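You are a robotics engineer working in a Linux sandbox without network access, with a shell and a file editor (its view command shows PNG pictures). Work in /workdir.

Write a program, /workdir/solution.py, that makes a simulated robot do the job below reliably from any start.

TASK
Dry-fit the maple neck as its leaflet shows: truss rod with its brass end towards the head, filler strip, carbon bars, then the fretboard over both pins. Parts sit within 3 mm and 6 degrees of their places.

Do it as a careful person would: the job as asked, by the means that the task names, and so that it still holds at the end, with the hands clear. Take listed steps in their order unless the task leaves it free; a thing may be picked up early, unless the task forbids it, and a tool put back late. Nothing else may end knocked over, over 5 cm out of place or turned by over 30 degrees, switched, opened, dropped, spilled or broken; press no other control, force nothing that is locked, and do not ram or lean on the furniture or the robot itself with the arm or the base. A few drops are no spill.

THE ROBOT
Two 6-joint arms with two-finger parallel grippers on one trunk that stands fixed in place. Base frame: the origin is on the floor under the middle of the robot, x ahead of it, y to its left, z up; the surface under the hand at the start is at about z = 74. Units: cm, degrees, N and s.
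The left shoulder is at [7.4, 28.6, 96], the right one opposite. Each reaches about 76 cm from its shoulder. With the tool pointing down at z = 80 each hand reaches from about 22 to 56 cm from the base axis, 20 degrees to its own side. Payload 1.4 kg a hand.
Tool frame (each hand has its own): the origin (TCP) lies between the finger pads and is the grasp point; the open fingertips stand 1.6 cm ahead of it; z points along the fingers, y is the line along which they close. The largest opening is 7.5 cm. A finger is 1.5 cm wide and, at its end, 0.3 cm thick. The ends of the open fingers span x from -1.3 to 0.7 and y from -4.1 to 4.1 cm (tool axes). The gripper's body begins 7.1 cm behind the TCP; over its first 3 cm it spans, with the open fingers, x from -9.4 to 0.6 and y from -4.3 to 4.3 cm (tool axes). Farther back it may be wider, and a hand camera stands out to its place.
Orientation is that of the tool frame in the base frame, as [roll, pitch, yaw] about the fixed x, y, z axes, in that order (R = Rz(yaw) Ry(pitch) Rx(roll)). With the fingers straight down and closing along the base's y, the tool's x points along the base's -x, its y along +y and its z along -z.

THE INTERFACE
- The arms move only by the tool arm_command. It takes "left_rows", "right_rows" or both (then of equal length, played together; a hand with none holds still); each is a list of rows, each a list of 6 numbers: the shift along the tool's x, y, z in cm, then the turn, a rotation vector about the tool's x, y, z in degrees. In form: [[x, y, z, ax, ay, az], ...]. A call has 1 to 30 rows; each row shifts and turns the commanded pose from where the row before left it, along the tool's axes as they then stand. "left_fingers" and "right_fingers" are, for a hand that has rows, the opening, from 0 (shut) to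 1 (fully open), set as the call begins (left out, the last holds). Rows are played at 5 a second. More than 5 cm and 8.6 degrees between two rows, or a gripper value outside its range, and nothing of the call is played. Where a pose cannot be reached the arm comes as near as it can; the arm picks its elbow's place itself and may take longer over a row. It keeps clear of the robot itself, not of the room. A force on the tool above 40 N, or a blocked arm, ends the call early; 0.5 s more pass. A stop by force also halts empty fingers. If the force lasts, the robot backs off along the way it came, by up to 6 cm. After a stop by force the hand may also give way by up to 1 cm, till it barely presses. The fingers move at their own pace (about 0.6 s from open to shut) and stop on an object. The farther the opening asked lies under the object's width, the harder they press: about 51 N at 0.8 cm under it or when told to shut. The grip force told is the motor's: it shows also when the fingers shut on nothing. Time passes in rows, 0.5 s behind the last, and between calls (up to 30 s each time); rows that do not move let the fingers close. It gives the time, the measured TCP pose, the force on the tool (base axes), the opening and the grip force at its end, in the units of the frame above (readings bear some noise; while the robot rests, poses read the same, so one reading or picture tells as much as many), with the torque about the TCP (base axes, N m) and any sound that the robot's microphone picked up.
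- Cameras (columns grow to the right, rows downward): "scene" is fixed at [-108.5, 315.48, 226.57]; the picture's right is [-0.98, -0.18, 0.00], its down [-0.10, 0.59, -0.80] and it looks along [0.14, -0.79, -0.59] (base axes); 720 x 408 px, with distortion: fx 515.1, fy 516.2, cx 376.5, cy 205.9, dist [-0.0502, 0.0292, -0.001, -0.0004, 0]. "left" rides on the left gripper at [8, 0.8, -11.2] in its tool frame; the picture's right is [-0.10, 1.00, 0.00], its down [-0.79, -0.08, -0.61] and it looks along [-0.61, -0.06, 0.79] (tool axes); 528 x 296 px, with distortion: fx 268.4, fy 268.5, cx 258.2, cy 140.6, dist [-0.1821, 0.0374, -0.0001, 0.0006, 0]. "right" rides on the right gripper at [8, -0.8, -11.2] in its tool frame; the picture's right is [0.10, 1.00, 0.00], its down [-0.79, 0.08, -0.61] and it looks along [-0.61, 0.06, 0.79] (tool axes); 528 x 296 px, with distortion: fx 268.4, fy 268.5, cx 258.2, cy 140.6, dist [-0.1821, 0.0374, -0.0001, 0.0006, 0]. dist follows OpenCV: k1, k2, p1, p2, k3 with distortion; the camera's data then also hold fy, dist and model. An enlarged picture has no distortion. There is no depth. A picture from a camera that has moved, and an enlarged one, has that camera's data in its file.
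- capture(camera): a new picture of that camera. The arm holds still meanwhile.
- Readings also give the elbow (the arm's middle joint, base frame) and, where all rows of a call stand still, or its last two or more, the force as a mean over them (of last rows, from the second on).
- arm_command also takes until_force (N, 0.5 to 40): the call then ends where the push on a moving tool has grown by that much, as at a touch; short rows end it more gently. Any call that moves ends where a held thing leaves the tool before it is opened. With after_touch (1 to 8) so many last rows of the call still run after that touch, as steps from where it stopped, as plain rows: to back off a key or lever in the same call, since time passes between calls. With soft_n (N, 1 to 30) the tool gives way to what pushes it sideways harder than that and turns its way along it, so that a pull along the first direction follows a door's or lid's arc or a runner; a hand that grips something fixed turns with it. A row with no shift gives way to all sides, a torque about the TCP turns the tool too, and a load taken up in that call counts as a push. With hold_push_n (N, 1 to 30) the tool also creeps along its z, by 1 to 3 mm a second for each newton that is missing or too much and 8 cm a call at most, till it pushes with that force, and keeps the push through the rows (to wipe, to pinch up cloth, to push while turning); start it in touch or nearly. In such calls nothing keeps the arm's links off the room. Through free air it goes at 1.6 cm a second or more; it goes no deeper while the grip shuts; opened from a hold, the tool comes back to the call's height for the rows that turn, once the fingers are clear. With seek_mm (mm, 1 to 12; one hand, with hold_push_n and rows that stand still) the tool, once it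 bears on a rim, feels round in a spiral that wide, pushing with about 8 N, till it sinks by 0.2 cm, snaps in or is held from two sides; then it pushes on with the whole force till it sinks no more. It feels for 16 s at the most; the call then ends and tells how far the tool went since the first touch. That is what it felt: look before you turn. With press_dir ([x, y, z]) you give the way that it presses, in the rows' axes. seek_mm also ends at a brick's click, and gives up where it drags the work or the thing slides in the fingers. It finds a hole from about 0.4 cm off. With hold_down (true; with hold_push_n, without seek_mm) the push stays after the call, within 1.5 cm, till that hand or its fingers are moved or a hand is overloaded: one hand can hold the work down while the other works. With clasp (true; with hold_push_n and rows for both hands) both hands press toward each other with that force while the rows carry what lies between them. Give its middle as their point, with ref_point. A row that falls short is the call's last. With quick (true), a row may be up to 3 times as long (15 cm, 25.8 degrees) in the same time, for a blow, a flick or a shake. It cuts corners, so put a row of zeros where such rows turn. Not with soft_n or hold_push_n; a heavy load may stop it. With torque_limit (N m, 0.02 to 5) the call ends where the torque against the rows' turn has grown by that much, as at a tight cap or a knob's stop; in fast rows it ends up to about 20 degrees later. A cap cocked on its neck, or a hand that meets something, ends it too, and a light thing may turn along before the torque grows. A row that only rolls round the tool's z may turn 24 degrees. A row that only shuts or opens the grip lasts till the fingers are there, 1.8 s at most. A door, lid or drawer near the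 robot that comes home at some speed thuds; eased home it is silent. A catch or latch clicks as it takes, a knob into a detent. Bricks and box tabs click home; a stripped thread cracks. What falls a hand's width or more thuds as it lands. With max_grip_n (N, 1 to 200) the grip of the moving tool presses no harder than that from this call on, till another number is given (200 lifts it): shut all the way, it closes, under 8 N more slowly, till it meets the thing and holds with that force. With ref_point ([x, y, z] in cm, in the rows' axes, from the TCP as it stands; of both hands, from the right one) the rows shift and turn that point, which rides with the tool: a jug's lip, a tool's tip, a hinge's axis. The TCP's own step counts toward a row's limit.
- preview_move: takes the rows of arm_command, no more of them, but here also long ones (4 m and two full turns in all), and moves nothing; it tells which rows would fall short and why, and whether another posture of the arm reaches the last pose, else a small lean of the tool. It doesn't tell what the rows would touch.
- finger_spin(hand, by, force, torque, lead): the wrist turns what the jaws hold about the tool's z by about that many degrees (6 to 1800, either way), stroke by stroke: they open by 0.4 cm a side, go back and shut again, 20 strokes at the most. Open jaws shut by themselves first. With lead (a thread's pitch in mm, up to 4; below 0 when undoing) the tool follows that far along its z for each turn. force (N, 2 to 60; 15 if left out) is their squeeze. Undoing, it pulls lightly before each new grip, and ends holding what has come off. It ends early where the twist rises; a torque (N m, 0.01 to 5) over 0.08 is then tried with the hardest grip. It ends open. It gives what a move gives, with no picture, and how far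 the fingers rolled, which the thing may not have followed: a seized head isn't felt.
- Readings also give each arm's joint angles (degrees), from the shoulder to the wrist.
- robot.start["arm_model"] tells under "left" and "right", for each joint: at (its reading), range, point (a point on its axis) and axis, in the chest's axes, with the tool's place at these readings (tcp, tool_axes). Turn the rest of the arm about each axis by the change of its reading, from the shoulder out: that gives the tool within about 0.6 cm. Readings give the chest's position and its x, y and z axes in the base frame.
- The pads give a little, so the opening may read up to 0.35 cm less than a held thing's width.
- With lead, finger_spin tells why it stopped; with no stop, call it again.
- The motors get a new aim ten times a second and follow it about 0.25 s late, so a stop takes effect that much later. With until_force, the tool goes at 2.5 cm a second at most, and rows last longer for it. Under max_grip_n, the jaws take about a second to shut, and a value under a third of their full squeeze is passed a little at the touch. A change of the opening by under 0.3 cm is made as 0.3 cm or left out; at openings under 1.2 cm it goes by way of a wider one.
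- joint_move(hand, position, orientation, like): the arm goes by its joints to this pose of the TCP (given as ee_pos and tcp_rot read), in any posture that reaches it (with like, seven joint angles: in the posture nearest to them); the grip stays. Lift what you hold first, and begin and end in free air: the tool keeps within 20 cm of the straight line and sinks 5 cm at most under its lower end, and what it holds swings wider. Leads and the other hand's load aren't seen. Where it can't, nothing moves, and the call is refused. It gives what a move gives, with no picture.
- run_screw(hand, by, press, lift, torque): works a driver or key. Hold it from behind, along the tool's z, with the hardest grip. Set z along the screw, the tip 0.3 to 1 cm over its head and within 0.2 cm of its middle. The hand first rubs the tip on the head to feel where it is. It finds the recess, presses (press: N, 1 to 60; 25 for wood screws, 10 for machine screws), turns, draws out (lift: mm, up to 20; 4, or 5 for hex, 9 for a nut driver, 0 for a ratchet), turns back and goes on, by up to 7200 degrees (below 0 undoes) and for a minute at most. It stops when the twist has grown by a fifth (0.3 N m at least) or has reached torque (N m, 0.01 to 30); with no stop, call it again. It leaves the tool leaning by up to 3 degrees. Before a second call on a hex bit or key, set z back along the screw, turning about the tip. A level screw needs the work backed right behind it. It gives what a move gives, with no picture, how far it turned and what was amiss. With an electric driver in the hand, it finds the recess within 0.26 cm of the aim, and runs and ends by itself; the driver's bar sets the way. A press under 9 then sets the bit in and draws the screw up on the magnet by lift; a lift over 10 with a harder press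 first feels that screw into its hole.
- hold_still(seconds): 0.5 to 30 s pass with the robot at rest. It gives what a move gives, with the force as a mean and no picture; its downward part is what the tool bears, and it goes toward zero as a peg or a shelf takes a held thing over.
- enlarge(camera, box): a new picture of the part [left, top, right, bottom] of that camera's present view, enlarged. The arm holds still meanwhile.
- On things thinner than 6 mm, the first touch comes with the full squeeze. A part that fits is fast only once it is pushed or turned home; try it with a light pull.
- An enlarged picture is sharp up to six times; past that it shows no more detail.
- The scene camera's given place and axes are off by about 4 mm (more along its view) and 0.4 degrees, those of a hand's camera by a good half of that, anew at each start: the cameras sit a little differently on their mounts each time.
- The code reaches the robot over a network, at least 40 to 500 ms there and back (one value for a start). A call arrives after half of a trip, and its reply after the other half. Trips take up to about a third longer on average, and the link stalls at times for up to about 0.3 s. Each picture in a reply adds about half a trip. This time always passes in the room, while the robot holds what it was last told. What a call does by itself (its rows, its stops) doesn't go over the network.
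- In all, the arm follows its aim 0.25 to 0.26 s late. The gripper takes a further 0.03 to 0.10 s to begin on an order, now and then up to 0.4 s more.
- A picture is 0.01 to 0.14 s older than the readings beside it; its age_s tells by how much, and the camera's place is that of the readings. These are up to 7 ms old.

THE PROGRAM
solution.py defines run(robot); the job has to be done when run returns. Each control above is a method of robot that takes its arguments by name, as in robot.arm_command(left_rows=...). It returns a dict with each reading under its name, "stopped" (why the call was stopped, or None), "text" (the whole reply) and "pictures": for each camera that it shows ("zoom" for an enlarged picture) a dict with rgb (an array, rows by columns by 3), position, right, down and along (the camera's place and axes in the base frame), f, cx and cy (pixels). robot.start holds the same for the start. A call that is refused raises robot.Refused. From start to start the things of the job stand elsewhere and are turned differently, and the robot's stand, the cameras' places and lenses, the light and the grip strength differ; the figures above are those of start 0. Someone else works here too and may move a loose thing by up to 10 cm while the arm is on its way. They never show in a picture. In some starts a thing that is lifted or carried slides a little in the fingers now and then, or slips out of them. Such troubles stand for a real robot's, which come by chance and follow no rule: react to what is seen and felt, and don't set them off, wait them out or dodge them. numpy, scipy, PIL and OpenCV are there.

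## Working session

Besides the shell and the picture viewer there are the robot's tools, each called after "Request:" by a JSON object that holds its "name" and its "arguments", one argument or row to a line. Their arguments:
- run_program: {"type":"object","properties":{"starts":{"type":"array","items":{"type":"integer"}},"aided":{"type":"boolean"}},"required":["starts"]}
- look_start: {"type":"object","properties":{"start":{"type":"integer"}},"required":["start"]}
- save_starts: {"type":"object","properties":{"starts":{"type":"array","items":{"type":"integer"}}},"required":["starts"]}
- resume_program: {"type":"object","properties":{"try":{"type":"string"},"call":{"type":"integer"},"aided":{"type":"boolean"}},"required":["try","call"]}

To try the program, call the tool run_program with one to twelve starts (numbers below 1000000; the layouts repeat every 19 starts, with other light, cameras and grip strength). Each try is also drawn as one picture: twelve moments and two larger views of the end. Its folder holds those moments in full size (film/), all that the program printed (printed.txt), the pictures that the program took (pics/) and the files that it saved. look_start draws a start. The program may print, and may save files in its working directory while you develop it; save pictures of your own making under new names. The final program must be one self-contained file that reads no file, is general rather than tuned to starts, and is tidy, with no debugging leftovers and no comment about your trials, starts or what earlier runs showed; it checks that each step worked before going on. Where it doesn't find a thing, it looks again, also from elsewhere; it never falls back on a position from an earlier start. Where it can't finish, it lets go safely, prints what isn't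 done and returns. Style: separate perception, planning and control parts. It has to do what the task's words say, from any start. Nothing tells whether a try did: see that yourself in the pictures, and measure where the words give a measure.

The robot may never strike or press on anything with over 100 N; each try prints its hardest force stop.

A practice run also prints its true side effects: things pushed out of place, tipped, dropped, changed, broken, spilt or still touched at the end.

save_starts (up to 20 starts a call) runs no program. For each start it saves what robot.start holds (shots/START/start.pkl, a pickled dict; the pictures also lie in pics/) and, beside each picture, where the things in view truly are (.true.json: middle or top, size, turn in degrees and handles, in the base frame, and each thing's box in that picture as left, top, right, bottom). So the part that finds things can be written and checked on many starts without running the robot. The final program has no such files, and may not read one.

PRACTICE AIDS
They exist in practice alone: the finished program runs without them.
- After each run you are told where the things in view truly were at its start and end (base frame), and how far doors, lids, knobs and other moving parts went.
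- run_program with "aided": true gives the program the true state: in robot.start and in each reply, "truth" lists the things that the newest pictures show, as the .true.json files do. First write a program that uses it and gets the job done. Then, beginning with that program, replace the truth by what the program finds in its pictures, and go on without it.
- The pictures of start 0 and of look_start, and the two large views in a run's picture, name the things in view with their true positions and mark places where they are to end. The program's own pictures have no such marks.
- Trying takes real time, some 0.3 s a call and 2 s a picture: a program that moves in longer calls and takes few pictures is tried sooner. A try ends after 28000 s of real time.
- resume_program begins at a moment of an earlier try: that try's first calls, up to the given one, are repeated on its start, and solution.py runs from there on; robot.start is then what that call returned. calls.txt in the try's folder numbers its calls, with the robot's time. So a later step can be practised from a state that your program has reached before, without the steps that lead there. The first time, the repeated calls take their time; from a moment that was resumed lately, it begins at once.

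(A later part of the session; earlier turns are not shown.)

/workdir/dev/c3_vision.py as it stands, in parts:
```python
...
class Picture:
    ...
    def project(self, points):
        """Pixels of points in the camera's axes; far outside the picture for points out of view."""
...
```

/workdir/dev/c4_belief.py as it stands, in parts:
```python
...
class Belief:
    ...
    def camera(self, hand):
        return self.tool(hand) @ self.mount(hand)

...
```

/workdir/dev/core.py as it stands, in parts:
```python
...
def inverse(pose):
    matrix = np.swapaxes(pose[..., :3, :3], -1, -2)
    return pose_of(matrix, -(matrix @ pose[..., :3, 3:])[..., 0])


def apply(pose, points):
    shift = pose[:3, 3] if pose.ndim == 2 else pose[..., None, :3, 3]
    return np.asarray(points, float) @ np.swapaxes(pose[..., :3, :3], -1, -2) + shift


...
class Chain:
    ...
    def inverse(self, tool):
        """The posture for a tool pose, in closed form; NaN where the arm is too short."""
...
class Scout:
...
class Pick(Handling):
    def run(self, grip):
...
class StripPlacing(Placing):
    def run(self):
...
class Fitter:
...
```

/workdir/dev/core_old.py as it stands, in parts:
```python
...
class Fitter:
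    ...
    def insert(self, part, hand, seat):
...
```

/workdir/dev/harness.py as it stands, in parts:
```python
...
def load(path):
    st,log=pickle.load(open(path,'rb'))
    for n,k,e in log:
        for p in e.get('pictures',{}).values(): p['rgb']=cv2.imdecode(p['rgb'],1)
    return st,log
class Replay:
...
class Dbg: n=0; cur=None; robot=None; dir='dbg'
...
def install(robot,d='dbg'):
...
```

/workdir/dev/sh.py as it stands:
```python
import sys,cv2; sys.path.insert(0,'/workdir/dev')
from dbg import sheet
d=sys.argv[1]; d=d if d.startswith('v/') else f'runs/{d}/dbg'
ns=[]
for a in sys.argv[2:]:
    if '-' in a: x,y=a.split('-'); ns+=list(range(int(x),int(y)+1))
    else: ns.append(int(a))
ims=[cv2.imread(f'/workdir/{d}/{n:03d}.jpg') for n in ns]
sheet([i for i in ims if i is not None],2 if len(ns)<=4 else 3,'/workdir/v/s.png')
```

View /workdir/v/s.png

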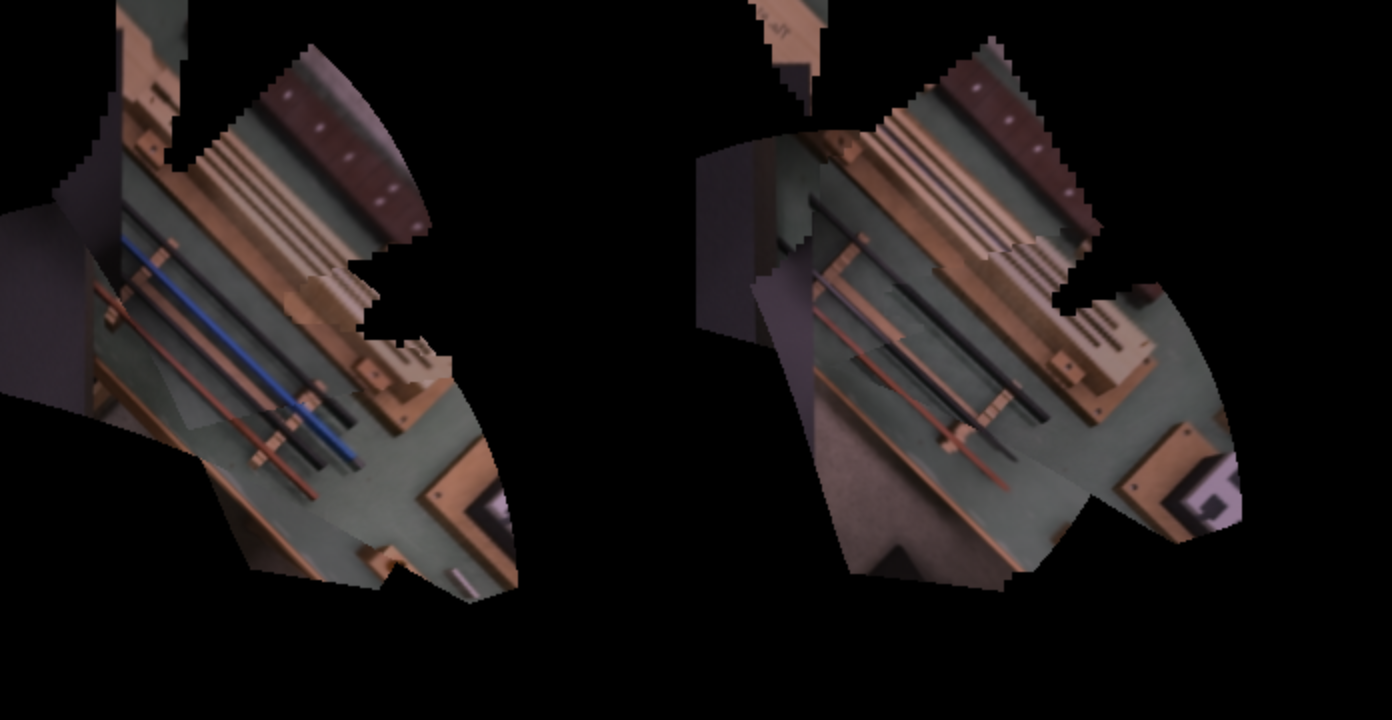

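```bash
cd /workdir; python3 dev/sh.py 013_start1 7 8 14 15 16 17 35 36 37; grep -n 'pic\|go ' runs/013_start1/log.txt | cut -c1-130 | head -30
```

```text
1:   go l 3s #1 [ 31.3  15.1 101.9] dq [-20.5 -42.1  43.8 -21.2  11.5 -22.1] eq [ 0.   0.1 -0.3  0.3  0.3 -0. ] e [0.04 0.06 0.11]
2:   pic 1 l z2.8 fing 80/0.96/0.96
3:   pic 2 l z1.0 fing 48/0.97/0.97
4:   go r 7s #4 [ 31.1 -14.8 101.7] dq [ 54.2 -15.2   5.4  -9.8  11.1  52. ] eq [ 0.   0.1 -0.1  0.3  0.1  0.2] e [-0.05 -0.03 -0.
5:   pic 3 r z2.8 fing 79/0.94/0.94
6:   pic 4 r z1.0 fing 48/0.99/0.99 |neck [ 3.65  0.43 -0.05] [-0.82  0.23  0.31] |neck [-0.3  -0.07 -0.26] [-0.01 -1.18  2.08] |f
7:   go l 15s #7 [23.6 -0.8 97.3] dq [ 26.3   9.    2.1 -17.1 -12.7 -29.5] eq [-0.   0.5  0.   0.2 -0.2  0. ] e [-0.09  0.05 -0.3 
8:   pic 5 l z1.0 neck 89/1.00 |neck [ 0.2  -0.28 -0.32] [ 0.   -0.51  0.01]
9:   go r 18s #9 [ 18.1 -22.5  97.7] dq [ -6.6 -24.9  25.2  13.9  -3.   31.4] eq [-0.3 -0.6 -0.1  0.2 -0.1 -0.2] e [-0.05 -0.08  0
10:   pic 6 r z1.0 neck 183/0.96 rod 106/0.59/0.34 |neck [-0.16  0.13 -0.16] [0.77 0.44 0.28]
13:   go r 24s #11 [ 31.1 -19.3  83.6] dq [  0.   49.   -9.1 -33.6  -8.2 -79.9] eq [-0.1  0.3  0.2  0.1 -0.1  0. ] e [-0.16 -0.11 
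14:   go l 27s #12 [42.2 -1.1 85.3] dq [-23.9  28.   -6.7 -26.1 -21.4 -33. ] eq [ 0.2  0.1  0.3  0.1 -0.   0.2] e [-0.31  0.03 -0.
15:   pic 7 l z1.0 neck 42/1.00 rod 107/0.91/0.79 |neck [ 0.39 -0.12 -0.31] [-0.99  0.09  0.26]
16:   pic 8 r z1.0 neck 143/1.00 rod 51/1.00 |neck [ 0.29  0.08 -0.48] [-0.41 -0.19  0.03] |rod [-0.07 -0.1   0.12] [-0.15  0.26  
17:   pic 9 l z2.8 rod 155/0.89/0.98
20:   go r 32s #16 [ 30.9 -19.4  78.8] dq [ -0.2   6.1   4.4 -10.6  -0.2  -0.4] eq [-0.2  0.1  0.1  0.   0.1  0.1] e [-0.04 -0.17 
21:   pic 10 r z2.2 rod 65/1.00
23:   go r 34s #18 [ 30.8 -19.2  77.2] dq [ 0.2  2.3  0.8 -3.4  0.  -0. ] eq [ 0.3  0.5 -0.1  0.1  0.1  0.2] e [-0.14  0.06 -0.17]
24:   pic 11 r z2.1 rod 65/0.99
27:   pic 12 r z2.1 rod 55/1.00
28:   go r 40s #22 [ 31.1 -19.1  83. ] dq [ 0.1 -8.9 -4.2 13.  -0.1  0.1] eq [-0.   0.3  0.1 -1.   0.1  0. ] e [ 0.27  0.08 -0.25]
29:   pic 13 r z2.1 rod 55/1.00
30:   pic 14 l z1.0 neck 18/0.94 rod 88/0.89/0.79 |rod [-0.07  0.1  -0.13] [ 0.4   4.61 -0.31]
31:   pic 15 r z1.0 neck 204/1.00 rod 24/0.96
32:   pic 16 l z2.9 neck 114/1.00 rod 144/0.98/0.98
35:   go r 44s #27 [ 37.  -32.   83.8] dq [-22.1   8.1 -13.   10.    4.2 -23.9] eq [-0.  -0.3  0.7 -1.1 -0.5 -0.4] e [ 0.06  0.09 
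36:   go l 47s #28 [ 47.5 -14.1  89.6] dq [  6.5  22.5 -45.7  14.2   0.2   8.7] eq [ 0.  -0.1  0.1  0.   0.3 -0.1] e [ 0.03  0.09 
37:   pic 17 l z1.0 neck 170/1.00 rod 106/0.92/0.86 |neck [0.08 0.12 0.3 ] [ 0.36 -0.09 -0.02] |rod [-0.   -0.01 -0.05] [ 0.32  0.
38:   pic 18 r z1.0 neck 91/1.00 rod 24/0.98
39:   pic 19 l z2.8 neck 266/1.00 rod 157/0.99/0.96 |rod [-0.02  0.01 -0.01] [ 0.35  0.01 -0.06]
```

View /workdir/v/s.png

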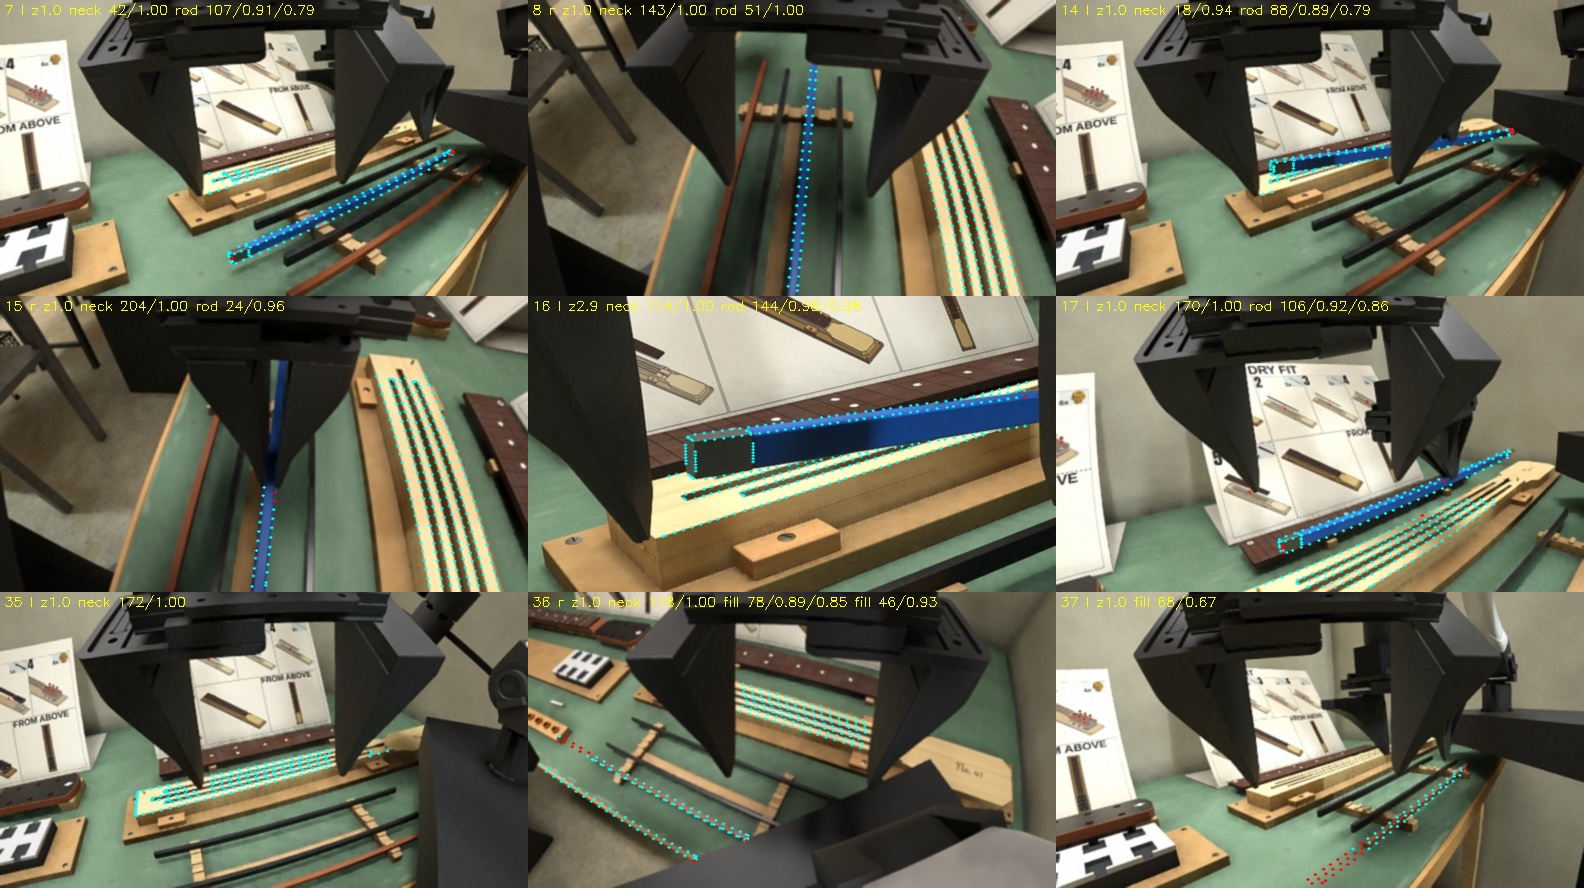

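```bash
cd /workdir; cat > /tmp/r.py <<'E'
import sys; sys.path.insert(0,'/workdir/dev')
from harness import *
import io,contextlib
r=Replay('/workdir/runs/013_start1/rec.pkl'); 
Dbg.out=io.StringIO(); V={}
lk=Scout.look
def s2(s,h,*a,**k):
    v=lk(s,h,*a,**k); V[Dbg.n]=(s.belief.arms[h].picture,s.belief.camera(h)); return v
Scout.look=s2
with contextlib.redirect_stdout(io.StringIO()):
    install(r,'/workdir/v/dbg'); F=Fitter(r)
    try: F.run()
    except BaseException as e: pass
pickle.dump(V,open('/tmp/V.pkl','wb'))
E
python3 /tmp/r.py; cat > /tmp/o.py <<'E'
import sys; sys.path.insert(0,'/workdir/dev')
from harness import *
V=pickle.load(open('/tmp/V.pkl','rb'))
x0,x1,y,z0,z1=map(float,sys.argv[1:6]); ims=[]
for n in map(int,sys.argv[6:]):
    p,c=V[n]; im=cv2.resize((255*(p.rgb/255)**0.55).astype(np.uint8)[...,::-1],None,fx=1.5,fy=1.5,interpolation=cv2.INTER_CUBIC).copy()
    C=np.array([(a,b,d) for a in(x0,x1) for b in(-y,y) for d in(z0,z1)])
    for i in range(8):
        for j in range(i):
            if (C[i]!=C[j]).sum()==1:
                for q in p.project(apply(inverse(c),np.linspace(C[i],C[j],120))):
                    if q[0]>0: cv2.circle(im,(int((q[0]+.5)*1.5),int((q[1]+.5)*1.5)),1,(0,255,255) if C[i][2]==z0 else (0,0,255),-1)
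    ims.append(im)
cv2.imwrite('/workdir/v/s.png',np.vstack([np.hstack(ims[i:i+2]) for i in range(0,len(ims),2)]))
E
python3 /tmp/o.py -15 15 40 80 87 7 14 37 35 36 6
```

```text
(no output)
```

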